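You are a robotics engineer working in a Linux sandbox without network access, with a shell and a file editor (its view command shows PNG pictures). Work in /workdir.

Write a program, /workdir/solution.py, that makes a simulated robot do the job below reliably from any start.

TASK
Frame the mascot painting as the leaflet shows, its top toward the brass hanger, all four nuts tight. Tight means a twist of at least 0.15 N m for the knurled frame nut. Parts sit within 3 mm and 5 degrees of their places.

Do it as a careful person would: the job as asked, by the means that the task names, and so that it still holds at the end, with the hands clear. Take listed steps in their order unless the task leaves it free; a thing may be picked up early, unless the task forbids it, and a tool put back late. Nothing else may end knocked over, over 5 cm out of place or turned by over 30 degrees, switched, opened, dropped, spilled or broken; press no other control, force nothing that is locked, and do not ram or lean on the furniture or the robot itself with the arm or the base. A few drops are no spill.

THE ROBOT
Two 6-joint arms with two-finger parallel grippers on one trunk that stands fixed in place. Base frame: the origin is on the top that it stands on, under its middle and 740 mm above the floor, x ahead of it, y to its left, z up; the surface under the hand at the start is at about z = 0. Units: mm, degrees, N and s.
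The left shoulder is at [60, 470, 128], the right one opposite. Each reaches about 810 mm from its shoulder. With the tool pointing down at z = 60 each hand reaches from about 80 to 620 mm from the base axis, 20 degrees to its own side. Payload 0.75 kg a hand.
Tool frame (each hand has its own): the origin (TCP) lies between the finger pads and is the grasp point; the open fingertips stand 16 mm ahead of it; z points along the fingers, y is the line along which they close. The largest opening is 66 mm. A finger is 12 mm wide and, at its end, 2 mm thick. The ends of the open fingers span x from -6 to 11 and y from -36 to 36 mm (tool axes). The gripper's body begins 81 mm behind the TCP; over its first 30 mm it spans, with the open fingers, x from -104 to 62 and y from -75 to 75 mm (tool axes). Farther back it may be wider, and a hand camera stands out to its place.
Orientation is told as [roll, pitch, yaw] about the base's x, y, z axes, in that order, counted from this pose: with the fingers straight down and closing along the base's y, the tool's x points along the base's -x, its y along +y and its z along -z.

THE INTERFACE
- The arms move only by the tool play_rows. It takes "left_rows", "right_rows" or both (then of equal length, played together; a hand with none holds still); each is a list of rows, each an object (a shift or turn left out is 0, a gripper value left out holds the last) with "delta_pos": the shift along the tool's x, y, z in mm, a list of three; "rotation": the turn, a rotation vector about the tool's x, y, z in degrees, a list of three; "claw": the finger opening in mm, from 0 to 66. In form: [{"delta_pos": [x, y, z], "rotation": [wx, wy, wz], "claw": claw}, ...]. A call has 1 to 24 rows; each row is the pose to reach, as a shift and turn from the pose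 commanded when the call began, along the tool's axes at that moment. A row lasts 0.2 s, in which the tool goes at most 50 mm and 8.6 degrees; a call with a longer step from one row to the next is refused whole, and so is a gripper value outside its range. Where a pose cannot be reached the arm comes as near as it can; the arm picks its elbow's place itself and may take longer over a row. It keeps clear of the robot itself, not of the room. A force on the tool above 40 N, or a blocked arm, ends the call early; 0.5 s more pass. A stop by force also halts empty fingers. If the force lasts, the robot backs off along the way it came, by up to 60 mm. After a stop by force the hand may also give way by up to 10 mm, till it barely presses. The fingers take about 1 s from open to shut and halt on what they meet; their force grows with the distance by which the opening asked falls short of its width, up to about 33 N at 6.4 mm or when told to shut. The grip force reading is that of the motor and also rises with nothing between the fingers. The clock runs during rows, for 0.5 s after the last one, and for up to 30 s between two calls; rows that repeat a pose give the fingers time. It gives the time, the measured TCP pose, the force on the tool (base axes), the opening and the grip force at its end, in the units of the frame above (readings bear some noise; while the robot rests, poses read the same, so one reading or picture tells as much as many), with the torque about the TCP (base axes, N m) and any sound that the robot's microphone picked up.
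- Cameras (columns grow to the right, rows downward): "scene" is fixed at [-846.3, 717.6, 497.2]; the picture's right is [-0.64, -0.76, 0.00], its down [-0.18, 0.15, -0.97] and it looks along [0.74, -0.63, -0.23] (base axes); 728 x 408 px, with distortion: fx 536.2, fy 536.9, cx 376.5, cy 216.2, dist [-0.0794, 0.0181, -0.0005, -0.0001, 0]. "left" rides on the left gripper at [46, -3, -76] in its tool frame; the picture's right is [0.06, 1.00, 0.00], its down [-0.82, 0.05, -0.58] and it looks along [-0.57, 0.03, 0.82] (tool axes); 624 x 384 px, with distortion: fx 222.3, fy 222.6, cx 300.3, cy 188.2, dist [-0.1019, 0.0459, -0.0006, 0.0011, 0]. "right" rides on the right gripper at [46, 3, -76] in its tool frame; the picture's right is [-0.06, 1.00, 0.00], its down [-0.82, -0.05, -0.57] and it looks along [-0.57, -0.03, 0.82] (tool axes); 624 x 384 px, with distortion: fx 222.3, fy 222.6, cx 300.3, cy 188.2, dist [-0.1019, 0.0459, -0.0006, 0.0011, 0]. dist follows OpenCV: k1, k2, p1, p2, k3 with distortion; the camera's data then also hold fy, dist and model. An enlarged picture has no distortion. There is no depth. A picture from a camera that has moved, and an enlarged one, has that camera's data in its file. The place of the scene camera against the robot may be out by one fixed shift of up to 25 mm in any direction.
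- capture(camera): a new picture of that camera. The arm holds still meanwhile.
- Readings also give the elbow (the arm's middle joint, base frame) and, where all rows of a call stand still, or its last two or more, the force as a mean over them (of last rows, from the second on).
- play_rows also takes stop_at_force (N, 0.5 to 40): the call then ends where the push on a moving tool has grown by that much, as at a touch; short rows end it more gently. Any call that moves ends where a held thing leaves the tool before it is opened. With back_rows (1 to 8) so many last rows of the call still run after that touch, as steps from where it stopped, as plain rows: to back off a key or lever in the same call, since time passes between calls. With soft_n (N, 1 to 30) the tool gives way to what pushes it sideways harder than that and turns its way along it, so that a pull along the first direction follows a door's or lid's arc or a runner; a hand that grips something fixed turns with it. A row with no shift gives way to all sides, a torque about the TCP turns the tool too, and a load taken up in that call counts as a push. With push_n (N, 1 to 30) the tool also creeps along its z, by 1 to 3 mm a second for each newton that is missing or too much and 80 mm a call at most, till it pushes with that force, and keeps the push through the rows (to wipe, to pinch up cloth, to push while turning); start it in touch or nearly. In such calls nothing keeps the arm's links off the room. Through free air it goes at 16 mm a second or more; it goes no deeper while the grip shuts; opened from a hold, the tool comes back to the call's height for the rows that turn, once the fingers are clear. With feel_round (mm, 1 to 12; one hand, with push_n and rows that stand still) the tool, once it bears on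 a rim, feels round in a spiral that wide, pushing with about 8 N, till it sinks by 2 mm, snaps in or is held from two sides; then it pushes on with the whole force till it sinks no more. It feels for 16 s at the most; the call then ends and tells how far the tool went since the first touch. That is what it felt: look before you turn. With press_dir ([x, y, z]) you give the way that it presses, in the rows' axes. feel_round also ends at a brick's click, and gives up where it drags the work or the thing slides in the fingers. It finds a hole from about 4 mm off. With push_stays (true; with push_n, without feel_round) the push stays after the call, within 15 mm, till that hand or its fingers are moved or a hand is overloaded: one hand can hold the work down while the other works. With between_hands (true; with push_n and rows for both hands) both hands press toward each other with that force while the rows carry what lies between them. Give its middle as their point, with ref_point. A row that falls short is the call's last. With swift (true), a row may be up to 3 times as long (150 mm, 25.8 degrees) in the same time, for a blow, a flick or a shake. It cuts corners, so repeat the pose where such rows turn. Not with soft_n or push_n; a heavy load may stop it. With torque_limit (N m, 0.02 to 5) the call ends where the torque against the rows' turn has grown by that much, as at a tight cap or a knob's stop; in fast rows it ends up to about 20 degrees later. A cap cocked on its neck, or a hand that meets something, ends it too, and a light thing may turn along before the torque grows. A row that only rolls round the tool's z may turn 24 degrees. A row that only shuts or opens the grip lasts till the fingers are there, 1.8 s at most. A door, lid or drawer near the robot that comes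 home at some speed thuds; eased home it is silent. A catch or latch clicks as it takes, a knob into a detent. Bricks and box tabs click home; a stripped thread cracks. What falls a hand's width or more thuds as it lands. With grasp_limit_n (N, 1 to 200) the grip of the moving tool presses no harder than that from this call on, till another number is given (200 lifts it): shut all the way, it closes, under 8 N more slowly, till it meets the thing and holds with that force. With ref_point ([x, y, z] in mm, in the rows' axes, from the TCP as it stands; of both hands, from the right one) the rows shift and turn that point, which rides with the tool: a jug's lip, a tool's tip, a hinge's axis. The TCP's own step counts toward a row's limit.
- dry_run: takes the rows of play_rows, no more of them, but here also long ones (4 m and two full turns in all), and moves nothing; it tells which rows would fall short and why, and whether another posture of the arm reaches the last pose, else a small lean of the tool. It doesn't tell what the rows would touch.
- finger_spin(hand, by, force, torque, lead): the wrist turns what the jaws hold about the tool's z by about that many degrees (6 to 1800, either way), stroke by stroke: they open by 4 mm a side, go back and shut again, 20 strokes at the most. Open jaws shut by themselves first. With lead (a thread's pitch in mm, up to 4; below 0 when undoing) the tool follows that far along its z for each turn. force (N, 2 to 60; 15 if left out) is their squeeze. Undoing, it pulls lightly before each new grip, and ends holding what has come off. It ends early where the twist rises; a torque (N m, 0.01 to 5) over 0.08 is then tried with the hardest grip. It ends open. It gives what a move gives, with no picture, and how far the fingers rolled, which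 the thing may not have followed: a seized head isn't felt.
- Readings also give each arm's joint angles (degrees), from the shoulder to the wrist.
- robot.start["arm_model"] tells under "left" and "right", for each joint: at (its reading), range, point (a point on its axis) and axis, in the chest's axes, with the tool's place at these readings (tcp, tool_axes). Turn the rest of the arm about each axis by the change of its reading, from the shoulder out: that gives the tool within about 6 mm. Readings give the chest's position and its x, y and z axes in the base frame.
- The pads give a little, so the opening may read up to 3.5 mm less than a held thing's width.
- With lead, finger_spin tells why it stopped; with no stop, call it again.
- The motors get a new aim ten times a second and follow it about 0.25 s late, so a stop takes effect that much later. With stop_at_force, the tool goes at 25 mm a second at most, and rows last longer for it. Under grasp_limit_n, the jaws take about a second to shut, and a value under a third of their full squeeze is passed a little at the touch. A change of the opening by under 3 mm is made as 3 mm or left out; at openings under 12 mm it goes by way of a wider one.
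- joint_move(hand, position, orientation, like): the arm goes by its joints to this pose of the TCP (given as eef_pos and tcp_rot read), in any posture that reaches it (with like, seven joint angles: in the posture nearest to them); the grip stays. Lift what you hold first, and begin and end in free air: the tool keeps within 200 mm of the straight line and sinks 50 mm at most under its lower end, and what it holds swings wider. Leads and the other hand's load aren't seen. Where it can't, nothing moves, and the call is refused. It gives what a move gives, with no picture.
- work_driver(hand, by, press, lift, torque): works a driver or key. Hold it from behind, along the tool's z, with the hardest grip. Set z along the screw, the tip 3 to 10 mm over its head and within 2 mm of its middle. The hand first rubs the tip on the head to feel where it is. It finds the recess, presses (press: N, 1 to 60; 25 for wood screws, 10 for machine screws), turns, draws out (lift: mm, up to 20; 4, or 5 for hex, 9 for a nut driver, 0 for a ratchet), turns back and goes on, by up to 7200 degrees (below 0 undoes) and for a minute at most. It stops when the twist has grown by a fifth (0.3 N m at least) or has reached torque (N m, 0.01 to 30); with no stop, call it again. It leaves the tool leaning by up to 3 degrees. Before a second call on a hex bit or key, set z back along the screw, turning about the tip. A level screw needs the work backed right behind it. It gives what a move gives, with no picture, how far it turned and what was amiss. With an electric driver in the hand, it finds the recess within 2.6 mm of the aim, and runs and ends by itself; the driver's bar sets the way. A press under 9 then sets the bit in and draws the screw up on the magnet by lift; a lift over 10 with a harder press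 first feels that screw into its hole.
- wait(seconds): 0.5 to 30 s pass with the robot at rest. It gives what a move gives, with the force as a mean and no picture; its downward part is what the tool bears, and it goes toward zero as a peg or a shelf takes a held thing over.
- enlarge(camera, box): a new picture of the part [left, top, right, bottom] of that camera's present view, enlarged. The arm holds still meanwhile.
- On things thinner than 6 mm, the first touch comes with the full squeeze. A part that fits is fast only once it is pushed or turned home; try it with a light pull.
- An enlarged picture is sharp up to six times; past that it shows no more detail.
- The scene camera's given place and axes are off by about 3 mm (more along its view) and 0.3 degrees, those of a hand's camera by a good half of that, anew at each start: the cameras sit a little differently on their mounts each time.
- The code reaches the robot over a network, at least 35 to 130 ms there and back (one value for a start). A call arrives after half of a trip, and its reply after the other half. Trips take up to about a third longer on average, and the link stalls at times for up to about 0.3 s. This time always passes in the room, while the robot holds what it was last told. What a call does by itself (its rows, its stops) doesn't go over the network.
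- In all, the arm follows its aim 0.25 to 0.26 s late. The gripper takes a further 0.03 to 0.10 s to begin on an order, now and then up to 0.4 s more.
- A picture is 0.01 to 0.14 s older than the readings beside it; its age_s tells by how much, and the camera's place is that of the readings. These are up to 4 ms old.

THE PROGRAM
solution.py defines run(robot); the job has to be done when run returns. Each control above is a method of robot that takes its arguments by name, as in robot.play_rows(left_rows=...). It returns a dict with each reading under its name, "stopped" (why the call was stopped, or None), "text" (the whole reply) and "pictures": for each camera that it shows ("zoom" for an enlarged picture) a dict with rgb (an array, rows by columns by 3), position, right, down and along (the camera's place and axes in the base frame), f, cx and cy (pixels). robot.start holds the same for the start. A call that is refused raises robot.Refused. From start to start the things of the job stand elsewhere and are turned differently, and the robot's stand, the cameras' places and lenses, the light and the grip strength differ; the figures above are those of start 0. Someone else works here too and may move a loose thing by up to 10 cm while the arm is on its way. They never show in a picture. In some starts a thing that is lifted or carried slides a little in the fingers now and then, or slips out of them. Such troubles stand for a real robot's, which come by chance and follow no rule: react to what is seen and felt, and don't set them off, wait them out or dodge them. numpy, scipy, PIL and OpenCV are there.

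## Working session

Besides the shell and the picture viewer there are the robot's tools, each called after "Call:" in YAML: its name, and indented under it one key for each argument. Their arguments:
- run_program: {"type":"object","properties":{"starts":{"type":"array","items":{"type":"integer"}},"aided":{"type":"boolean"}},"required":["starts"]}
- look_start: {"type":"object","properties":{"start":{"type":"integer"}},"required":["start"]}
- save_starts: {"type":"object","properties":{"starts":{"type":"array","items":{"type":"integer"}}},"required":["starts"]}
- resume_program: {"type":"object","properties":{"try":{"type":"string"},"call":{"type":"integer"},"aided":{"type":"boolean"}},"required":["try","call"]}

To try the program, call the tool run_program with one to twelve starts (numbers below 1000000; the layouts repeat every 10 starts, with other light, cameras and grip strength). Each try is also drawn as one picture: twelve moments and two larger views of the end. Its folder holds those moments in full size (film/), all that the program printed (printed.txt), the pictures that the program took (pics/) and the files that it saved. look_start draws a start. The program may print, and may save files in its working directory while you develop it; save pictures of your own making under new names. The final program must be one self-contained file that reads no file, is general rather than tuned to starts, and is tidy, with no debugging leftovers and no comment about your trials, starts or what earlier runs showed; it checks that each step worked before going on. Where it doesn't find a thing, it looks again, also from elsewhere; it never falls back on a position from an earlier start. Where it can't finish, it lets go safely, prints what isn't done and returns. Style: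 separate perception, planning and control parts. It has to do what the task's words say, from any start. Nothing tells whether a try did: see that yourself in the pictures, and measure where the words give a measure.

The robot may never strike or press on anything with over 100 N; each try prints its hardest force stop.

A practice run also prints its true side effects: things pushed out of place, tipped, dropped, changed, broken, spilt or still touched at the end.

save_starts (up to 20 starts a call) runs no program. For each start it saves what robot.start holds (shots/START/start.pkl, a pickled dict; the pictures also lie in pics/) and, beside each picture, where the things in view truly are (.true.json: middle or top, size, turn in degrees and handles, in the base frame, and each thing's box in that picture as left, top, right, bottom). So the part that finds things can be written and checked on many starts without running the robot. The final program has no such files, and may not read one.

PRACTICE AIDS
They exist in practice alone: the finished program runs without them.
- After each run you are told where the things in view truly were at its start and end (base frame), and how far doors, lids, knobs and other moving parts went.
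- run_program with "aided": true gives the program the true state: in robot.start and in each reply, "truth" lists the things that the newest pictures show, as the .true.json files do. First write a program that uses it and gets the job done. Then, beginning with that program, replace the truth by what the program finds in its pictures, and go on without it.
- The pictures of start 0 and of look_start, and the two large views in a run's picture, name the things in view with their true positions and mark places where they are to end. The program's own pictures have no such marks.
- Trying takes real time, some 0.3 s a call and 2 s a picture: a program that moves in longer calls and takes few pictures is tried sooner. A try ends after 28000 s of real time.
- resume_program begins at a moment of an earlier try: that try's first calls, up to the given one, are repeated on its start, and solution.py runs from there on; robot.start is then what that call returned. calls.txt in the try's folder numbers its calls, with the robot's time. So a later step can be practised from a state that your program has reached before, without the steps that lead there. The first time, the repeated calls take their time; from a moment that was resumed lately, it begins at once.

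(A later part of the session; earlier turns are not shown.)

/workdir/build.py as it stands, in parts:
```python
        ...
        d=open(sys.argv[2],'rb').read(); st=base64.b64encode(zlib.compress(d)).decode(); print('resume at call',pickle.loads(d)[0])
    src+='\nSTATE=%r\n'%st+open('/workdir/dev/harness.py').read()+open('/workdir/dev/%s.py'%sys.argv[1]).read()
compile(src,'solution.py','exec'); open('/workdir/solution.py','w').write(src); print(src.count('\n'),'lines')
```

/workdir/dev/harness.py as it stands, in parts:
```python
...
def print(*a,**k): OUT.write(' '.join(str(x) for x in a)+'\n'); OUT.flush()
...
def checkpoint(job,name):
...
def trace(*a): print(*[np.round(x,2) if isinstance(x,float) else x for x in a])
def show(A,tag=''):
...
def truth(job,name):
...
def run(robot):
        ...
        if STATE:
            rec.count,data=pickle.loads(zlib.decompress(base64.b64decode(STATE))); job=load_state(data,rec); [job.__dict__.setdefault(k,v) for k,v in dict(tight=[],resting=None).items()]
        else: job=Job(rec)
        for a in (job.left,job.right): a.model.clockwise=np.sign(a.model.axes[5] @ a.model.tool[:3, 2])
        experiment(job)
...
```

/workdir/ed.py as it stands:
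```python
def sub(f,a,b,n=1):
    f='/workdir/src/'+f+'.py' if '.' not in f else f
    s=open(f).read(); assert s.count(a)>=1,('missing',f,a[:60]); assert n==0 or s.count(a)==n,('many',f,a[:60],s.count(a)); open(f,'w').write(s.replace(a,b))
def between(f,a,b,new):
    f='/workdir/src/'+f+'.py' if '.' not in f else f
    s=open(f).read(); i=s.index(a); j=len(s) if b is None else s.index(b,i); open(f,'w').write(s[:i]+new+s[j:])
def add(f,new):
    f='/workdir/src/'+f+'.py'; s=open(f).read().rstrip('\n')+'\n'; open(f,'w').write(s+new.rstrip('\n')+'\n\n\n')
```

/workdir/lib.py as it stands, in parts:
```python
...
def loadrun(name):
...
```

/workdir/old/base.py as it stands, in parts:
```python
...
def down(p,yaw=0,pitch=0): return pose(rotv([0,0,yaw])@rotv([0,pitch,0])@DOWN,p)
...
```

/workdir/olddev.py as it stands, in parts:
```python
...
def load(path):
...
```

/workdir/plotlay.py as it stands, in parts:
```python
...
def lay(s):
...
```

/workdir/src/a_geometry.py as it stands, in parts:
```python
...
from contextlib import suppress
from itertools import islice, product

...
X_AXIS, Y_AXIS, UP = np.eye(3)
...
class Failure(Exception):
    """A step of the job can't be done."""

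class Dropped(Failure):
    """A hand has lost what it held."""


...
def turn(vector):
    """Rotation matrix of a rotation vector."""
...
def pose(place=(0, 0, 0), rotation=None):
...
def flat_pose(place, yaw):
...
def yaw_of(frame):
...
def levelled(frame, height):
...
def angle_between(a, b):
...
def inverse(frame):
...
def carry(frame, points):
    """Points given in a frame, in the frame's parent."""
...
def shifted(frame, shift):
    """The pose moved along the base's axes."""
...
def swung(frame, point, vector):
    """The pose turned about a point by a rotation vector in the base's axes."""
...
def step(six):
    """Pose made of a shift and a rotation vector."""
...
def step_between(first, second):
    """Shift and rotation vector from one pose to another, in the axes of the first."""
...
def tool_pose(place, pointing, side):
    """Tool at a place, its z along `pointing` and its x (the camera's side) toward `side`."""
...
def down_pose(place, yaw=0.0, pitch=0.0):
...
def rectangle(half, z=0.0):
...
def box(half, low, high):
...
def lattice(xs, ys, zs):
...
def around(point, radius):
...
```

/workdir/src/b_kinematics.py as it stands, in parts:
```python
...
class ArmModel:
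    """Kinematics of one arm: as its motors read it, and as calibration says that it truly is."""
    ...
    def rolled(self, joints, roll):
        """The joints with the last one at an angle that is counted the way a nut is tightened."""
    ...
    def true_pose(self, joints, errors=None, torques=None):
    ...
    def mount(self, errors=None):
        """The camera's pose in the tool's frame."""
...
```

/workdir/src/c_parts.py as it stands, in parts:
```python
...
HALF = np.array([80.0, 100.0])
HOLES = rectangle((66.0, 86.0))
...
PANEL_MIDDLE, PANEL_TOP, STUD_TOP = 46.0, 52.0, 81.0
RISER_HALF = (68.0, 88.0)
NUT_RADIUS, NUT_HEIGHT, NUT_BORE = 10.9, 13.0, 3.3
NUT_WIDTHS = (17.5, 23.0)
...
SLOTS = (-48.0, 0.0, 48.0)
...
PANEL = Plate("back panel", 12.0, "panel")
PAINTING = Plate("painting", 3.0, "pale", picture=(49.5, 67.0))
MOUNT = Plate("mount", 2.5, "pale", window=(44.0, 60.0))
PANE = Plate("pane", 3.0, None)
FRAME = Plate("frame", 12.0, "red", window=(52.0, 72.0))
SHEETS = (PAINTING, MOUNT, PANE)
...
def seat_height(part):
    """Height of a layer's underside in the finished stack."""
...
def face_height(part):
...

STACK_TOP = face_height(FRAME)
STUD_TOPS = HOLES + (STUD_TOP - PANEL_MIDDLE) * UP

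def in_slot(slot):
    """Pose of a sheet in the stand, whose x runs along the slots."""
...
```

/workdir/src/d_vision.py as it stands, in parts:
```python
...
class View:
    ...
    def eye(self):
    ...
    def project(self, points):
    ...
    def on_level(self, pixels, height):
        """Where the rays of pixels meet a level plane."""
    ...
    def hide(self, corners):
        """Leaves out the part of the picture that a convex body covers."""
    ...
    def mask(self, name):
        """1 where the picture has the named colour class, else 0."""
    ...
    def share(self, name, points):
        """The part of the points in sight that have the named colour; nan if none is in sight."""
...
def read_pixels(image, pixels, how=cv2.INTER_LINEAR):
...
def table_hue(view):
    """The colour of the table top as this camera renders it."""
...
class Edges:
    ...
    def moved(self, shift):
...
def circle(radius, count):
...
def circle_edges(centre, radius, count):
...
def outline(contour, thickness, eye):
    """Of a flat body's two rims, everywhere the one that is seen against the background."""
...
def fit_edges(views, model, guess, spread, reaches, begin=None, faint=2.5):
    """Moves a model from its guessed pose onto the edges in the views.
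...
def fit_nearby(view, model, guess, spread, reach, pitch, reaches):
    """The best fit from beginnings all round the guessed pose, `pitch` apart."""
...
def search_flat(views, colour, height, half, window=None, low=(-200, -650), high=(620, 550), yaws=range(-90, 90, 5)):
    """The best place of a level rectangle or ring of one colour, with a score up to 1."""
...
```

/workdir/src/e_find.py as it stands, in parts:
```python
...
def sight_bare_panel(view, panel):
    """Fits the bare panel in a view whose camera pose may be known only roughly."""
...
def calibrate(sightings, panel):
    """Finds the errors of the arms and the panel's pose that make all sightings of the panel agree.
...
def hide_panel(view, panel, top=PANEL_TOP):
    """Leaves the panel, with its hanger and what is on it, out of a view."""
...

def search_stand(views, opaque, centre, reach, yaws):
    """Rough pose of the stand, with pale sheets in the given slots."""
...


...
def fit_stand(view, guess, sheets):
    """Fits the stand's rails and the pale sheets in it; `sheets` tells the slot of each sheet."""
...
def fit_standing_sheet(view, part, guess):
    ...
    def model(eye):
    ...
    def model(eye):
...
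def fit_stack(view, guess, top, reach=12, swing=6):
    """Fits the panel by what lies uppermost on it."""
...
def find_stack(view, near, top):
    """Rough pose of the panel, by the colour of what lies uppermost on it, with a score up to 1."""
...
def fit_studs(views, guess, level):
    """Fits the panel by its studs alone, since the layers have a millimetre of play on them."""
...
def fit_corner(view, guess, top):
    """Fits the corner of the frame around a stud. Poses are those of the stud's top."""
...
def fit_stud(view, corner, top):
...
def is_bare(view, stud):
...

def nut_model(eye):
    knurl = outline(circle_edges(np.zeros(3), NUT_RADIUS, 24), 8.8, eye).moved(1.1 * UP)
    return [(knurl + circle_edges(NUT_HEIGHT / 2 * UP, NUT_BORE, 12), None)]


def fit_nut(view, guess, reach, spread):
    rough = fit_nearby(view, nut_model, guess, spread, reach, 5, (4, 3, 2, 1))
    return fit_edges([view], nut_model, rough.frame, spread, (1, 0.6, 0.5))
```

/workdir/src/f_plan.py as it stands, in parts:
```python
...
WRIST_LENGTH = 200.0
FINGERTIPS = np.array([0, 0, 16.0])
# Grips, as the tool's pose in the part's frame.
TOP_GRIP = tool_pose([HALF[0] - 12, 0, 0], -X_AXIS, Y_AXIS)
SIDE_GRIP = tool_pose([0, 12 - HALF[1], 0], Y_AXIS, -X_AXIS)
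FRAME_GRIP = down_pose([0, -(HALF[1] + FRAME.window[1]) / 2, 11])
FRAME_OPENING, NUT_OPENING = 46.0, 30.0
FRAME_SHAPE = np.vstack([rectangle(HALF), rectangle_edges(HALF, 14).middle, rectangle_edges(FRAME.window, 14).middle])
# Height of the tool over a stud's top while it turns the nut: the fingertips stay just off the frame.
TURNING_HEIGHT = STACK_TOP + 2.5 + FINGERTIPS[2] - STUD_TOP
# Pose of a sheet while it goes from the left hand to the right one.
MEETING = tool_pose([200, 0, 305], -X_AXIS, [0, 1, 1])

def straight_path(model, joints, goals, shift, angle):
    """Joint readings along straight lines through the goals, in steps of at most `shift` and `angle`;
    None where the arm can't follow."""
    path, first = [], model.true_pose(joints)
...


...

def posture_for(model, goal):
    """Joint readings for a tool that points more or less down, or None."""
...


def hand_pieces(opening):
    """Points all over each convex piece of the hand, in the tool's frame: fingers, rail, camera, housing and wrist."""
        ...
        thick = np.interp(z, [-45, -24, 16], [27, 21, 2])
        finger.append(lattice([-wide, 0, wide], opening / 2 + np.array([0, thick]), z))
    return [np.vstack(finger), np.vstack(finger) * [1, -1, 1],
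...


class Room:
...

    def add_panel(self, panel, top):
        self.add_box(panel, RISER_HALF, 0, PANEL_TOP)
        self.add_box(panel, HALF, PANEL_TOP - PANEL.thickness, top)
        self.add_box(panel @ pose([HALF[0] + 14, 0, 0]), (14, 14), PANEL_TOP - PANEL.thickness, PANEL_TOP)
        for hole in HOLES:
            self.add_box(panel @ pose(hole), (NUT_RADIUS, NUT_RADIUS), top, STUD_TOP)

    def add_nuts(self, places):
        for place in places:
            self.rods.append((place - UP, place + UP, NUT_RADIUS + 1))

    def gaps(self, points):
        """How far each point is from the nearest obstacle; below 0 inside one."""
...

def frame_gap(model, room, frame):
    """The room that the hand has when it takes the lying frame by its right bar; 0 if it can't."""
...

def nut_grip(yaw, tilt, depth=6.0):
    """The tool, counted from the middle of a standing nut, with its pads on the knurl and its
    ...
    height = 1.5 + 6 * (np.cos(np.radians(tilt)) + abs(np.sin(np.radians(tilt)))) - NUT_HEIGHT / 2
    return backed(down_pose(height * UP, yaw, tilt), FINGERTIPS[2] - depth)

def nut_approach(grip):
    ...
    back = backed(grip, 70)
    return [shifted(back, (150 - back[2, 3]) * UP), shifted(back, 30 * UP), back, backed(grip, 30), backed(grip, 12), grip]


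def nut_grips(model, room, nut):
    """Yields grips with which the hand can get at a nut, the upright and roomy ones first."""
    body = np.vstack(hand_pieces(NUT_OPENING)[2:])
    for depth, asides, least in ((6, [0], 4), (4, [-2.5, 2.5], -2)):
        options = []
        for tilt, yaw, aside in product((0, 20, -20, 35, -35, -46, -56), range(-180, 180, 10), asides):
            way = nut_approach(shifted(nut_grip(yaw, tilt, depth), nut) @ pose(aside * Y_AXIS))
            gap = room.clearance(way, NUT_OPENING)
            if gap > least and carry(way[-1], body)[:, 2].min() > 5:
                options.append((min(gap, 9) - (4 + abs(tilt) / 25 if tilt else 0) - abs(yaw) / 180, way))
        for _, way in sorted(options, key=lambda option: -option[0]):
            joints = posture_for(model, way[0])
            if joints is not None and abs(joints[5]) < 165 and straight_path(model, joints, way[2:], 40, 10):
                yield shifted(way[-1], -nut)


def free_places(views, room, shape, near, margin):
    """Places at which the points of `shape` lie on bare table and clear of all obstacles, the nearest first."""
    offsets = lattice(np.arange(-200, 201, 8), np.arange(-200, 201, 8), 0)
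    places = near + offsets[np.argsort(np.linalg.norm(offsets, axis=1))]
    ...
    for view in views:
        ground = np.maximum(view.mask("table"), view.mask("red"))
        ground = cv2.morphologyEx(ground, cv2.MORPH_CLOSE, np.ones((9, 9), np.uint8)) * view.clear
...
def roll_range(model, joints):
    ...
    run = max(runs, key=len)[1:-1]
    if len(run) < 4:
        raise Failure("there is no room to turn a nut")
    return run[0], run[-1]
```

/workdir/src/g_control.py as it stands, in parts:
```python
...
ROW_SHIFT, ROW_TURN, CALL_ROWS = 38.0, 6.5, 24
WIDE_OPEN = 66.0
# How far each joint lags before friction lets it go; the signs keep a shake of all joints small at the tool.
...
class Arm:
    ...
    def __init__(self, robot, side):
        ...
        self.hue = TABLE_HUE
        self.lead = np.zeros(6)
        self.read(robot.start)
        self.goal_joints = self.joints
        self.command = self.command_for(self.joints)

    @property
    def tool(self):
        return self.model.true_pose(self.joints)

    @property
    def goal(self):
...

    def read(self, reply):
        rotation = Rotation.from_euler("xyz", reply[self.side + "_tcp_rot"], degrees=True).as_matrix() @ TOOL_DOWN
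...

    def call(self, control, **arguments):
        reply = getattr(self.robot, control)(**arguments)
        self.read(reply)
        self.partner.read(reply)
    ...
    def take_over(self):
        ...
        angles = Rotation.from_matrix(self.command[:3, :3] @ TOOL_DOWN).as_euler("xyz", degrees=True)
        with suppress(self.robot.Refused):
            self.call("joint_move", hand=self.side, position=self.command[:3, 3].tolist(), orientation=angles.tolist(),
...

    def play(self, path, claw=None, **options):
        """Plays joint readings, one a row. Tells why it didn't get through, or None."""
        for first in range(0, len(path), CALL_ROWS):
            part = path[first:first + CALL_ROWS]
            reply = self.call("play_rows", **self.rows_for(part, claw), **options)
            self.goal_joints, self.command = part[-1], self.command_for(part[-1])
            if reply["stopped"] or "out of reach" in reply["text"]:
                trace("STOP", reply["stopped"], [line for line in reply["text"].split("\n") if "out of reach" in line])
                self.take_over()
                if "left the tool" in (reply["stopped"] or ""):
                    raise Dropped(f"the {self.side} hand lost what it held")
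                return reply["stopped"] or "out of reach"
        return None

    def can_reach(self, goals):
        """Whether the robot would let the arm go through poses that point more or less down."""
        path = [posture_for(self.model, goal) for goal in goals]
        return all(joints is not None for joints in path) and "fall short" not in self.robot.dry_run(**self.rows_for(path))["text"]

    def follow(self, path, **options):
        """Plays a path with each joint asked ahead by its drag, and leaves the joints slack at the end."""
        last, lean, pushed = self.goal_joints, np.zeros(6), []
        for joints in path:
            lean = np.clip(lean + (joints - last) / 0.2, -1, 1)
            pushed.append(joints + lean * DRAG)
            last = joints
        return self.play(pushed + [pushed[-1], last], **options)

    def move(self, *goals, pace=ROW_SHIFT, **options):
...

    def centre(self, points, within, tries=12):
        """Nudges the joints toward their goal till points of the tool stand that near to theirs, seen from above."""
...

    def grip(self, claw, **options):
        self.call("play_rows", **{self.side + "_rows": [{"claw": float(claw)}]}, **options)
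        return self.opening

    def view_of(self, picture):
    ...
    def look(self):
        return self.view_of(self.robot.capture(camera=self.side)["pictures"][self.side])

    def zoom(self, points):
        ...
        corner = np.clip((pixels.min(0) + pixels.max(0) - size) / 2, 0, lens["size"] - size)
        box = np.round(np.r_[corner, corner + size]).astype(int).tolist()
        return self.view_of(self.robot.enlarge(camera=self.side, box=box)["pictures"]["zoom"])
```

```bash
cd /workdir && cp -r src src_033 && cat > e1.py <<'E'
from ed import *
# ---- parts / perception
sub('c_parts','NUT_RADIUS, NUT_HEIGHT, NUT_BORE = 10.9, 13.0, 3.3','NUT_RADIUS, NUT_FACE, NUT_BORE, NUT_HEIGHT = 10.85, 10.0, 3.3, 13.0')
sub('c_parts','''STACK_TOP = face_height(FRAME)
''','''def seat_of(panel, part):
    """Pose of a layer in the finished stack."""
    return levelled(panel, seat_height(part) + part.thickness / 2)


FRAME_BAR = HALF[1] - FRAME.window[1]
STACK_TOP = face_height(FRAME)
''')
between('e_find','def nut_model(eye):',None,'''def nut_model(eye):
    knurl, top = outline(circle_edges(np.zeros(3), NUT_RADIUS, 24), 8.8, eye).moved(1.1 * UP), NUT_HEIGHT / 2 * UP
    return [(knurl + circle_edges(top, NUT_FACE, 24) + circle_edges(top, NUT_BORE, 12), None)]


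def fit_nut(view, guess, reach, rise, lean):
    """Fits a nut that is up to `reach` beside its guessed pose, and about `rise` above or below it."""
    rough = fit_nearby(view, nut_model, guess, [4, 4, rise / 4, 0.05, 0.05, 0.01], reach, 5, (4, 3, 2, 1))
    return fit_edges([view], nut_model, rough.frame, [2, 2, rise, lean, lean, 0.01], (0.8, 0.5, 0.4))


''')
# ---- planning
sub('f_plan','''FINGERTIPS = np.array([0, 0, 16.0])
''','''FINGERTIPS = np.array([0, 0, 16.0])
PADS = np.array([2.5, 0, 0])
''')
sub('f_plan','down_pose([0, -(HALF[1] + FRAME.window[1]) / 2, 11])','down_pose([0, FRAME_BAR / 2 - HALF[1], 11])')
sub('f_plan','finger.append(lattice([-wide, 0, wide], opening / 2 + np.array([0, thick]), z))','finger.append(PADS + lattice([-wide, 0, wide], opening / 2 + np.array([0, thick]), z))')
between('f_plan','def frame_gap(','def nut_grip(','''def frame_grips(frame):
    """Yields the tool on each bar of a lying frame."""
    for along, flip, yaw in product((0, -30, 30), (0, 180), (0, 90, 180, -90)):
        across = FRAME_BAR / 2 - HALF[0 if yaw % 180 else 1]
        yield frame @ flat_pose([0, 0, 0], yaw) @ down_pose([along, across, FRAME_GRIP[2, 3]], flip)


def frame_approach(grip):
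    return [backed(grip, height) for height in (130, 60, 30, 0)]


def has_room(model, room, grip):
    """Whether the hand can come down on a bar of the frame."""
    return (np.linalg.norm((grip[:3, 3] - model.points[0])[:2]) > 175 and room.clearance(frame_approach(grip), FRAME_OPENING) > 4
            and posture_for(model, grip) is not None)


def can_lift(model, room, frame, margin):
    """Whether the lying frame can be taken by its right bar and lifted past the panel."""
    return (room.gaps(carry(levelled(frame, PANEL_MIDDLE), FRAME_SHAPE)).min() > 8 + margin
            and all(has_room(model, room, shifted(frame, offset) @ FRAME_GRIP) for offset in circle(margin, 4)))


def can_slide(room, frame, way):
    points = carry(frame, FRAME_SHAPE)
    return room.gaps(points + np.linspace(0.1, 1, 10)[:, None, None] * way).min() > min(room.gaps(points).min() - 1, 4)


''')
sub('f_plan','return backed(down_pose(height * UP, yaw, tilt), FINGERTIPS[2] - depth)','return backed(down_pose(height * UP, yaw, tilt), FINGERTIPS[2] - depth) @ pose(-PADS)')
between('f_plan','def nut_grips(','def free_places(','''def nut_grips(model, room, nut):
    """Yields grips with which the hand can get at a nut, the upright and roomy ones first."""
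    body, options = np.vstack(hand_pieces(NUT_OPENING)[2:]), []
    for tilt, yaw in product((0, 20, -20, 33, -35, 43, -46, -56), range(-180, 180, 10)):
        way = nut_approach(shifted(nut_grip(yaw, tilt), nut))
        gap = room.clearance(way, NUT_OPENING)
        if gap > 1 and carry(way[-1], body)[:, 2].min() > 5:
            options.append((min(gap, 9) - (4 + abs(tilt) / 25 if tilt else 0) - abs(yaw) / 180, way))
    for _, way in sorted(options, key=lambda option: -option[0]):
        joints = posture_for(model, way[0])
        if joints is not None and abs(joints[5]) < 160 and straight_path(model, joints, way[2:], 40, 10):
            yield shifted(way[-1], -nut)


''')
# ---- control
sub('g_control','''        self.lead = np.zeros(6)
        self.read''','''        self.lead = np.zeros(6)
        self.way_back = []
        self.read''')
sub('g_control','''    def read(self, reply):''','''    @property
    def roll_angle(self):
        return self.model.clockwise * self.joints[5]

    def read(self, reply):''')
between('g_control','    def play(self','    def follow(','''    def play(self, path, claw=None, **options):
        """Plays joint readings, one a row. True if a torque limit has ended that."""
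        for first in range(0, len(path), CALL_ROWS):
            part = path[first:first + CALL_ROWS]
            reply = self.call("play_rows", **self.rows_for(part, claw), **options)
            self.goal_joints, self.command = part[-1], self.command_for(part[-1])
            if reply["stopped"] or "out of reach" in reply["text"]:
                trace("STOP", self.tool[:3, 3], reply["stopped"], [line for line in reply["text"].split("\\n") if "out of reach" in line])
                self.take_over()
                why = reply["stopped"] or "out of reach"
                if "torque grew" in why:
                    return True
                if "left the tool" in why:
                    self.way_back = []
                    raise Dropped(f"the {self.side} hand lost what it held")
                raise Failure(f"the {self.side} arm was stopped: {why}")
        return False

    def can_reach(self, way, claw):
        """Whether the robot would let the hand go down through poses, with some room to spare at the last two."""
        goals = way + [shifted(goal, offset) for goal in way[-2:] for offset in circle(6, 6)]
        path = [posture_for(self.model, goal) for goal in goals]
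        with suppress(Failure):
            return all(joints is not None for joints in path) and "fall short" not in self.ask("dry_run", **self.rows_for(path, claw))["text"]
        return False

''')
sub('g_control','''    def call(self, control, **arguments):
        reply = getattr(self.robot, control)(**arguments)
''','''    def ask(self, control, **arguments):
        try:
            return getattr(self.robot, control)(**arguments)
        except self.robot.Refused as refusal:
            raise Failure(f"{control} was refused: {refusal}") from refusal

    def call(self, control, **arguments):
        reply = self.ask(control, **arguments)
''')
sub('g_control','with suppress(self.robot.Refused):','with suppress(Failure):')
sub('g_control','self.robot.capture(camera=self.side)','self.ask("capture", camera=self.side)')
sub('g_control','self.robot.enlarge(camera=self.side, box=box)','self.ask("enlarge", camera=self.side, box=window)')
sub('g_control','box = np.round(np.r_[corner','window = np.round(np.r_[corner')
sub('g_control','''    def grip(self, claw, **options):
        self.call("play_rows", **{self.side + "_rows": [{"claw": float(claw)}]}, **options)
        return self.opening
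''','''    def swing(self, point, angle, pace, **options):
        """Turns the upright hand clockwise about a point of the tool, by `pace` degrees a row."""
        axis = carry(self.goal, point)
        return self.move(*(swung(self.goal, axis, -part * UP) for part in np.arange(pace, angle, pace)), **options)

    def grip(self, claw):
        self.call("play_rows", **{self.side + "_rows": [{"claw": float(claw)}]})
        if claw:
            self.way_back = []
        return self.opening

    def withdraw(self):
        """Draws the hand back along its fingers, and up into free air."""
        if self.goal[2, 3] < FREE_AIR - 5:
            back = backed(self.goal, 45)
            self.move(back, shifted(back, max(FREE_AIR - back[2, 3], 0) * UP), pace=18)

    def let_go(self):
        """Sets what the hand carries down where it was taken, opens and withdraws."""
        with suppress(Failure):
            if self.way_back and self.opening > 1:
                self.withdraw()
                self.travel(self.way_back[0])
                self.move(*self.way_back, pace=8)
        if self.opening < WIDE_OPEN - 20:
            self.grip(max(self.opening + 8, NUT_OPENING))
        self.withdraw()

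    def park(self):
        place = down_pose([130, 270 * np.sign(self.model.points[0, 1]), 330])
        if self.opening < WIDE_OPEN - 3 or np.abs(step_between(self.goal, place)).max() > 12:
            self.travel(place, claw=WIDE_OPEN)
''')
sub('g_control','WIDE_OPEN = 66.0','WIDE_OPEN, FREE_AIR = 66.0, 190.0')
E
python3 e1.py; grep -n "def settle" -B3 -A3 src/g_control.py | head -5; python3 - <<'E'
import pickle
st,log,views=pickle.load(open('/workdir/runs/033_start5/log.pkl','rb'))
import collections,re
c=collections.Counter()
for s in range(10):
  st,log,views=pickle.load(open(f'/workdir/runs/033_start{s}/log.pkl','rb'))
  for n,k,r in log:
    if isinstance(r,dict):
        for key in r:
            if 'sound' in key or 'heard' in key: c[key,str(r[key])[:90]]+=1
        for l in r['text'].split('\n'):
            if re.search('sound|heard|thud|click|crack',l): c[re.sub(r'[\d.]+','N',l)[:100]]+=1
    else: c[n,r[:120]]+=1
print(c); print([k for k in log[5][2]])
E
```

```text
122-            raise Failure(f"the {self.side} arm can't reach {np.round(goal[:3, 3])}")
123-        return self.follow(joint_path(self.model, self.goal_joints, joints, ROW_SHIFT, ROW_TURN), **options)
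124-
125:    def settle(self, within=1.5, tries=3, point=(0, 0, 0), shake=2.0):
126-        """Shakes the joints free of friction and learns their lag, till a point of the tool is at its goal."""
Counter()
['stopped', 'text', 'taken', 'truth', 'pictures']
```

```bash
cd /workdir && cat > src/i_job.py <<'E'
# ======================================================================================
# Control: the job
# ======================================================================================

TIGHT, PROOF_TORQUE = 0.15, 0.2


class Job:
    """The steps of the job. Each begins by looking, and raises Failure where a check shows that it hasn't worked."""

    def __init__(self, robot):
        self.robot = robot
        self.left, self.right = Arm(robot, "left"), Arm(robot, "right")
        self.left.partner, self.right.partner = self.right, self.left
        self.panel = self.stand = None
        self.slots = dict(zip((PAINTING, PANE, MOUNT), SLOTS))
        self.laid, self.tight, self.tried_grips = [], [], []
        self.setbacks = 0

    def do(self):
        for arm in (self.left, self.right):
            arm.take_over()
        self.persist(self.calibrate_arms)
        checkpoint(self, "cal")
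        self.assemble()

    def assemble(self):
        for part in SHEETS[len(self.laid):]:
            self.persist(self.clear_lane)
            self.persist(self.fetch_sheet, part)
            self.persist(self.thread_sheet, part, tries=4, keep_hold=True)
            self.release_sheet(part)
            checkpoint(self, part.name)
        if FRAME not in self.laid:
            self.persist(self.lay_frame)
            checkpoint(self, "framed")
        # Crosswise, beginning where the mast leaves the least room.
        nearest = np.linalg.norm(carry(self.panel, STUD_TOPS), axis=1).argmin()
        for corner in (nearest + np.array([0, 2, 1, 3]))[len(self.tight):] % 4:
            self.persist(self.fasten, corner, tries=8)
            checkpoint(self, "tight%d" % len(self.tight))

    def persist(self, step, *arguments, tries=5, keep_hold=False):
        for self.setbacks in range(tries):
            try:
                return step(*arguments)
            except Failure as failure:
                trace("RETRY", step.__name__, failure)
                if self.setbacks == tries - 1:
                    raise
                if not keep_hold:
                    self.stand_clear()

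    def stand_clear(self):
        for arm in (self.left, self.right):
            for _ in range(3):
                with suppress(Failure):
                    arm.let_go()
                    arm.park()
                    break

    # ---- what is where ----------------------------------------------------------------

    @property
    def stack_level(self):
        return PANEL_TOP + sum(part.thickness for part in self.laid)

    @property
    def uppermost(self):
        return [part for part in [PANEL] + self.laid if part.colour][-1]

    def room(self, nuts=(), panel=None):
        room = Room()
        room.add_panel(self.panel if panel is None else panel, self.stack_level)
        room.add_nuts(nuts)
        return room

    def over_panel(self, frame):
        """A pose given from the point of the table under the panel's middle."""
        return levelled(self.panel, 0) @ frame

    def find_panel(self):
        for arm in (self.left, self.right):
            arm.model.errors = 0 * arm.model.errors
            arm.park()
            arm.hue = table_hue(arm.look())
        self.panel = search_flat([self.right.look()], "panel", PANEL_MIDDLE, HALF)[1]
        self.right.move(down_pose(np.r_[self.panel[:2, 3] + [-30, -20], 240 + 20 * self.setbacks]))
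        score, self.panel = search_flat([self.right.look()], "panel", PANEL_MIDDLE, HALF)
        trace("panel", score, self.panel[:2, 3], yaw_of(self.panel))
        require(score > 0.3, "the back panel is out of sight")

    def calibrate_arms(self):
        """Learns where the hands truly are, by looking at the bare panel from several sides."""
        self.find_panel()
        sightings = []
        for arm, tools in ((self.right, RIGHT_SIGHTS), (self.left, LEFT_SIGHTS), (self.right, RIGHT_SIGHTS[1:2])):
            for tool in tools:
                arm.move(self.over_panel(tool))
                arm.play([arm.goal_joints])
                view = arm.look()
                fit = sight_bare_panel(view, self.panel)
                if fit.quality > 0.5:
                    sightings.append((arm.model, view.joints, inverse(view.camera) @ fit.frame, fit.information))
                    self.panel, sizes = calibrate(sightings, self.panel)
                trace("sight", arm.side, fit.quality, sizes.round(1), self.panel[:2, 3], yaw_of(self.panel))
            arm.park()
            require(fit.quality > 0.5, "the back panel isn't where it was")
        require(sizes[-1] < 6 and np.sum(sizes < 6) >= len(RIGHT_SIGHTS + LEFT_SIGHTS) - 2, "the views of the back panel disagree")

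    def locate_panel(self, arm, cover=None):
        """Finds the panel anew from high above, as it is loose and may have been moved. Gives the view of it.
        `cover` is the pose of a layer that is held above it."""
        side = 1 if arm is self.left else -1
        for offset in np.roll([[0, 110 * side, 220], [-40, 160 * side, 260], [70, 130 * side, 240]], -self.setbacks, 0):
            arm.travel(tool_pose(carry(self.panel, 20 * UP) + offset, -offset, -X_AXIS))
            score, rough = find_stack(without_layer(arm.look(), cover), self.panel, self.uppermost)
            if score < 0.3:
                trace("LOST", score)
                continue
            view = without_layer(arm.zoom(carry(rough, box(HALF + 15, 0, 40))), cover)
            fit = fit_stack(view, rough, self.uppermost, 4, 2)
            trace("locate", view.number, score, fit.quality, step_between(self.panel, rough)[[0, 1, 5]], step_between(rough, fit.frame), fit.frame[:2, 3] + [14, 0], [t[:2] for t in truth(self, "back")])
            if fit.quality > 0.5:
                middle = carry(fit.frame, (self.stack_level - PANEL_MIDDLE) * UP)
                self.panel = flat_pose(view.on_level(view.project(middle), self.stack_level) * [1, 1, 0] + PANEL_MIDDLE * UP, yaw_of(fit.frame))
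                return view
        raise Failure("the back panel is out of sight")

    def survey(self):
        """Views of the table on the right, and the places of the nuts that still lie there."""
        views = []
        for x in (270, 10, 130):
            self.right.travel(down_pose([x, (-260, -200, -310)[self.setbacks % 3], 330]), claw=WIDE_OPEN)
            views.append(self.right.look())
            hide_panel(views[-1], self.panel, self.stack_level)
        return views, find_nuts(views)

    # ---- room for the hand ------------------------------------------------------------

    def clear_lane(self):
        """Moves aside what lies where the hand's rail will come down."""
        for _ in range(5):
            views, nuts = self.survey()
            frame, nuts = find_frame(views), nuts[:4]
            in_way = [nut for nut in nuts if in_lane(self.panel, nut + circle(NUT_RADIUS, 8))]
            if in_way:
                self.shift_nut(views, in_way[0], nuts)
            elif frame is not None and in_lane(self.panel, carry(frame, FRAME_SHAPE)):
                self.shift_frame(views, frame, nuts, rail_lane(self.panel))
            else:
                return
        raise Failure("there is no room for the hand beside the panel")

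    def shift_nut(self, views, nut, nuts):
        others = [other for other in nuts if other is not nut]
        arm, room = self.right, self.room(others)
        grip = self.grip_for(arm, room, nut)
        require(grip is not None, "a nut that is in the way can't be reached")
        room.add_box(*rail_lane(self.panel))
        for place in free_places(views, room, np.vstack([circle(30, 20), circle(15, 10)]), nut, 15, ["table"])[:200:4]:
            way = nut_approach(shifted(grip, place))
            if room.clearance(way, NUT_OPENING) > 8 and arm.can_reach(way, NUT_OPENING):
                self.pick_nut(arm, nut, grip)
                arm.way_back = way
                return arm.let_go()
        raise Failure("there is no free place for a nut that is in the way")

    def shift_frame(self, views, frame, nuts, lane=None):
        """Slides the lying frame to a better place nearby."""
        arm = self.right
        for grip, way in islice(frame_shifts(arm.model, views, self.room(nuts), frame, lane), 60):
            if all(arm.can_reach(frame_approach(tool), FRAME_OPENING) for tool in (grip, shifted(grip, way))):
                trace("shift frame", frame[:2, 3], yaw_of(frame), grip[:2, 3], way)
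                self.take_frame(frame, inverse(frame) @ grip)
                arm.move(*(shifted(arm.goal, shift) for shift in (9 * UP, way + 9 * UP, way + UP)), pace=8)
                arm.grip(FRAME_OPENING)
                return arm.withdraw()
        raise Failure("there is no free place for the frame")

    def shift_panel(self, nut, others):
        """Slides the whole stack a little away from a nut that lies too close to it."""
        arm = self.right
        for grip, way in stack_shifts(self.panel, nut):
            if (all(arm.can_reach(frame_approach(tool), FRAME_OPENING) for tool in (grip, shifted(grip, way)))
                    and self.grip_for(arm, self.room(others, shifted(self.panel, 0.7 * way)), nut) is not None):
                trace("shift panel", grip[:2, 3], way)
                arm.travel(backed(grip, 100), claw=FRAME_OPENING)
                arm.move(backed(grip, 25))
                arm.centre(FINGERTIPS, 1.5)
                self.grip_bar(grip)
                arm.move(shifted(grip, way), pace=3)
                arm.centre(FINGERTIPS, 3)
                arm.grip(FRAME_OPENING)
                return arm.withdraw()
        raise Failure("a nut lies where the hand can't get at it")

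    # ---- the sheets -------------------------------------------------------------------

    def find_stand(self):
        opaque = [slot for part, slot in self.slots.items() if part.colour]
        yaws = np.arange(-88, 90, 8) if not self.laid else yaw_of(self.stand) + np.arange(-40, 41, 8)
        self.left.travel(down_pose([(130, 60, 180)[self.setbacks % 3], 270, 330]), claw=WIDE_OPEN)
        view = self.left.look()
        hide_panel(view, self.panel, self.stack_level)
        score, stand = search_stand([view], opaque, (170, 260), 190, yaws)
        trace("stand", score, stand[:2, 3], yaw_of(stand))
        return stand

    def sight_sheet(self, part, near):
        """The pose of a sheet in the stand as the left camera sees it now."""
        view = self.left.look()
        stand = fit_stand(view, near, self.slots)
        trace("stand fit", view.number, stand.quality, step_between(near, stand.frame)[[0, 1, 5]])
        require(stand.quality > 0.4, "the stand isn't where it was")
        self.stand = stand.frame
        sheet = self.stand @ in_slot(self.slots[part] + 2)
        if part.colour is None:
            return sheet
        fit = fit_standing_sheet(view, part, sheet)
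        trace("sheet fit", fit.quality, step_between(sheet, fit.frame))
        require(fit.quality > 0.5, f"the {part.name} isn't in its slot")
        return fit.frame

    def fetch_sheet(self, part):
        """The left hand draws a sheet out of the stand by its top edge, and hands it to the right one."""
        arm, stand = self.left, self.find_stand()
        arm.travel(stand @ down_pose([-50, self.slots[part] * 0.8, 250]))
        sheet = self.sight_sheet(part, stand)
        arm.move(backed(sheet @ TOP_GRIP, 42))
        arm.settle(2.5)
        change = step_between(sheet, self.sight_sheet(part, self.stand))
        require(np.linalg.norm(change * [0, 0.5, 1, 2, 0, 0]) < 6, "the stand has been moved")
        grip = sheet @ pose(change[2] * UP) @ TOP_GRIP
        arm.move(grip, pace=8, claw=30)
        show(arm, "at sheet")
        require(arm.grip(0) > part.thickness / 3, f"the fingers missed the {part.name}")
        arm.move(backed(grip, 30), pace=4)
        arm.way_back = [backed(grip, height) for height in (225, 40, 2)]
        arm.move(arm.way_back[0], pace=25)
        show(arm, "lifted")
        self.hand_over(part)

    def hand_over(self, part):
        """The right hand takes the sheet by a short edge, so that it can lay it level."""
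        left, right = self.left, self.right
        giving, taking = MEETING @ TOP_GRIP, MEETING @ SIDE_GRIP
        left.move(giving, pace=25)
        left.settle(3)
        right.travel(backed(taking, 65), claw=40)
        right.settle(3)
        right.move(taking, pace=12)
        require(right.grip(0) > part.thickness / 3, f"the right hand missed the {part.name}")
        show(right, "taken")
        trace("meeting", [t for t in truth(self, part.name)])
        left.grip(30)
        right.way_back = [over_studs(self.panel, part, gap, 0) @ SIDE_GRIP for gap in (110, 2)]
        del self.slots[part]
        left.move(backed(giving, 75), pace=20)

    def thread_sheet(self, part):
        left, right = self.left, self.right
        left.move(self.over_panel(down_pose([10, 250, 340], -90)), claw=WIDE_OPEN)
        require(right.opening > part.thickness / 3, f"the {part.name} has slipped out of the hand")
        right.move(shifted(beside_studs(self.panel, part), [0, 20, 110]) @ SIDE_GRIP, pace=30)
        self.locate_panel(left, right.tool @ inverse(SIDE_GRIP))
        right.move(shifted(beside_studs(self.panel, part), 15 * UP) @ SIDE_GRIP, pace=30)
        left.move(self.over_panel(down_pose([0, 60, 230], -90)))
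        self.thread_on(part, inverse(SIDE_GRIP))

    def release_sheet(self, part):
        """Lets the sheet slide down the studs, and draws the lower finger out from under it."""
        right = self.right
        right.grip(13)
        tips = carry(right.goal, FINGERTIPS)
        tilted = swung(right.goal, tips, -6 * self.panel[:3, 0])
        right.move(tilted, shifted(swung(tilted, tips, 12 * UP), self.panel[:3, :3] @ [0, -42, 5]), pace=6)
        right.move(self.over_panel(tool_pose([0, -150, 170], [0, 1, -0.2], -X_AXIS)),
                   self.over_panel(tool_pose([30, -190, 230], [0, 1, -0.9], -X_AXIS)))
        right.park()
        self.check_seat(part)

    # ---- onto the studs ---------------------------------------------------------------

    def sight_layer(self, part, guess, reach=8, swing=4):
        view = self.left.zoom(carry(guess, rectangle(HALF + reach)))
        fit = fit_drooping_layer(view, part, guess, reach, swing)
        trace("layer", view.number, fit.quality, step_between(guess, fit.frame), stud_misses(self.panel, part, fit.frame)[[0, 2]].round(1).tolist())
        require(fit.quality > 0.45, f"the {part.name} isn't where it should be")
        return fit.frame

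    def sight_studs(self, layer):
        """Finds the panel anew, by the part of it that a layer above leaves in sight."""
        view = without_layer(self.left.zoom(carry(self.panel, box(HALF + 15, 0, 40))), layer, 3)
        stack = fit_stack(view, self.panel, self.uppermost)
        close = without_layer(self.left.zoom(carry(stack.frame, HOLES[2:] * [1.3, 1, 1] + [0, 0, 30])), layer, 3)
        studs = fit_studs([close], stack.frame, self.stack_level)
        trace("stack", view.number, stack.quality, step_between(self.panel, stack.frame), "studs", studs.quality, step_between(stack.frame, studs.frame)[[0, 1, 5]])
        require(stack.quality > 0.45 and studs.quality > 0.4, "the back panel isn't where it was")
        self.panel = studs.frame

    def thread_on(self, part, held):
        """The right hand lowers a layer over the studs while the left camera watches.
        `held` is about where the layer is in the tool's frame; gives where it truly is."""
        arm = self.right
        for attempt in range(4):
            if attempt % 2 == 0:
                if attempt:
                    arm.move(beside_studs(self.panel, part) @ inverse(held), pace=10)
                held = inverse(arm.tool) @ self.sight_layer(part, arm.tool @ held, 25, 16)
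                self.sight_studs(arm.tool @ held)
            for gap, within in ((12, 2.0), (5, 0.6)):
                arm.poise(over_studs(self.panel, part, 0, 1) @ inverse(held), carry(held, HOLES), gap, within)
                held = inverse(arm.tool) @ self.sight_layer(part, arm.tool @ held)
            arm.lower(carry(held, HOLES[:2].mean(0)), gap + 6)
            for radius in (2.0, 3.0, 0):
                misses = stud_misses(self.panel, part, self.sight_layer(part, arm.tool @ held))
                show(arm, "low")
                if misses[2:, 2].mean() < -4 and misses[:2, 2].mean() < -2 and np.linalg.norm(misses[:, :2], axis=1).max() < 3.5:
                    return held
                if radius:
                    arm.stir(radius)
            arm.lower(held[:3, 3], -25)
        raise Failure(f"the {part.name} would not go over the studs")

    def check_seat(self, part):
        seat = seat_of(self.panel, part)
        corners = carry(inverse(seat) @ self.sight_layer(part, seat), HOLES)
        trace("seat", part.name, corners[:, 2], truth(self, part.name if part is not FRAME else "red"))
        require(corners[:, 2].max() < 6, f"the {part.name} hasn't gone down on the studs")
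        self.laid.append(part)
        self.left.park()

    # ---- the frame --------------------------------------------------------------------

    def grip_bar(self, grip):
        self.right.move(grip, pace=8)
        show(self.right, "at frame")
        require(abs(self.right.grip(0) - FRAME_BAR) < 4.5, "the fingers missed the frame")

    def take_frame(self, frame, grip):
        """The right hand shuts on a bar of the lying frame; `grip` is the tool's pose in the frame."""
        arm = self.right
        arm.travel(backed(frame @ grip, 130), claw=FRAME_OPENING)
        frame = self.sight_frame(frame)
        arm.move(backed(frame @ grip, 40), pace=28)
        arm.centre(FINGERTIPS, 1.5)
        self.grip_bar(self.sight_frame(frame) @ grip)

    def sight_frame(self, guess):
        view = self.right.look()
        hide_panel(view, self.panel, self.stack_level)
        fit = fit_frame([view], guess)
        trace("frame", view.number, fit.quality, step_between(guess, fit.frame))
        require(fit.quality > 0.5, "the frame isn't where it was")
        return levelled(fit.frame, fit.frame[2, 3])

    def ready_frame(self):
        """The pose of the lying frame, once it lies where it can be lifted."""
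        arm = self.right
        for _ in range(4):
            views, nuts = self.survey()
            frame = find_frame(views)
            require(frame is not None, "the frame is out of sight")
            if can_lift(arm.model, self.room(nuts[:4]), frame, 0) and arm.can_reach(frame_approach(frame @ FRAME_GRIP), FRAME_OPENING):
                return frame
            self.shift_frame(views, frame, nuts[:4])
        raise Failure("the frame lies where it can't be lifted")

    def lay_frame(self):
        left, right = self.left, self.right
        self.take_frame(self.ready_frame(), FRAME_GRIP)
        self.locate_panel(left)
        left.travel(self.over_panel(down_pose([0, 85, 230], -90)))
        grip, waiting = right.goal, shifted(beside_studs(self.panel, FRAME), 25 * UP) @ FRAME_GRIP
        right.move(shifted(grip, 20 * UP), pace=6)
        right.way_back = frame_approach(shifted(grip, UP))
        right.move(shifted(grip, (waiting - grip)[2, 3] * UP), waiting, pace=18)
        held = self.thread_on(FRAME, inverse(FRAME_GRIP))
        right.move(shifted(seat_of(self.panel, FRAME), 3 * UP) @ inverse(held), pace=2)
        show(right, "frame down")
        right.grip(FRAME_OPENING)
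        right.withdraw()
        right.park()
        self.check_seat(FRAME)

    # ---- the nuts ---------------------------------------------------------------------

    def sight_nut(self, arm, guess, reach, rise=1.0):
        """The middle of an upright nut as this arm's camera sees it."""
        view = arm.zoom(around(guess, reach + 20))
        fit = fit_nut(view, pose(guess), reach, rise, 0.3)
        trace("nut", view.number, fit.quality, fit.in_sight, fit.frame[:3, 3].round(1), fit.frame[:3, 3] - guess)
        require(is_nut(fit), "the nut isn't where it should be")
        return fit.frame[:3, 3]

    def nut_in_hand(self, arm):
        """The pose in the tool's frame of a nut that sits squarely between the pads."""
        guess = arm.tool @ inverse(nut_grip(0, 0))
        view = arm.zoom(around(guess[:3, 3], 25))
        fit = fit_nut(view, guess, 0, 3, 1)
        held = arm.model.mount() @ inverse(view.camera) @ fit.frame
        trace("in hand", view.number, fit.quality, held[:3, 3], held[:3, 2])
        require(fit.quality > 0.65, "the nut sits askew in the fingers")
        return held

    def grip_for(self, arm, room, nut):
        """A grip on a nut that the arm can reach and hasn't tried yet, or None."""
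        for grip in nut_grips(arm.model, room, nut):
            tool = shifted(grip, nut)
            if all(np.abs(step_between(tried, tool)).max() > 8 for tried in self.tried_grips) and arm.can_reach(nut_approach(tool), NUT_OPENING):
                return grip
        return None

    def pick_nut(self, arm, nut, grip):
        way = nut_approach(shifted(grip, nut))
        self.tried_grips.append(way[-1])
        trace("pick", arm.side, nut, yaw_of(grip), angle_between(grip[:3, 2], -UP) * np.sign(grip[2, 0]))
        arm.travel(way[0], claw=NUT_OPENING)
        seen = nut
        for stop, reach in ((2, 15), (3, 5)):
            arm.move(way[stop], pace=20)
            arm.centre(FINGERTIPS, reach / 4)
            seen = self.sight_nut(arm, np.r_[seen[:2], nut[2]], reach)
            way = nut_approach(shifted(grip, seen))
        arm.move(way[-1], pace=6)
        arm.centre(FINGERTIPS, 1.0, 3)
        show(arm, "at nut")
        require(NUT_WIDTHS[0] < arm.grip(0) < NUT_WIDTHS[1], "the fingers missed the nut")
        arm.way_back = way
        arm.move(way[2], way[0], pace=20)

    def rest_nut(self, grip):
        """The right hand sets its nut down on the pane, from where either hand can take it upright."""
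        arm, place = self.right, carry(levelled(self.panel, seat_height(FRAME)), [-15, -10, NUT_HEIGHT / 2])
        lean = grip[:3, 2] if grip[2, 2] > -0.99 else -grip[:3, 0]
        tool = shifted(flat_pose([0, 0, 0], 90 - np.degrees(np.arctan2(lean[1], lean[0]))) @ grip, place)
        arm.travel(shifted(tool, 90 * UP))
        arm.move(shifted(tool, 15 * UP), pace=20)
        arm.move(shifted(tool, -1.0 * UP), pace=3)
        arm.grip(NUT_OPENING + 4)
        arm.move(shifted(tool, 110 * UP), pace=20)
        return place

    def nut_from_table(self):
        """The place of a nut on the table and the right hand's grip for it."""
        arm = self.right
        for _ in range(3):
            nuts, cornered = self.survey()[1], None
            for guess in nuts:
                others = [other for other in nuts[:4 - len(self.tight)] if other is not guess]
                arm.travel(down_pose([np.clip(guess[0] - 30, 10, 270), arm.goal[1, 3], 330]))
                with suppress(Failure):
                    nut = np.r_[self.sight_nut(arm, guess, 10, 0.1)[:2], guess[2]]
                    grip = self.grip_for(arm, self.room(others), nut)
                    if grip is not None:
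                        return nut, grip
                    cornered = nut, others
            require(cornered is not None, "a nut is out of sight")
            self.shift_panel(*cornered)
            self.locate_panel(arm)
        raise Failure("a nut lies where the hand can't get at it")

    def get_nut(self, arm, loose):
        """Gets a nut squarely into an arm's fingers: one that lies loose on the stack, else one from the table."""
        right = self.right
        nut, grip = (loose[0], self.grip_for(right, self.room(), loose[0])) if loose else self.nut_from_table()
        require(grip is not None, "a nut lies where the hand can't get at it")
        self.pick_nut(right, nut, grip)
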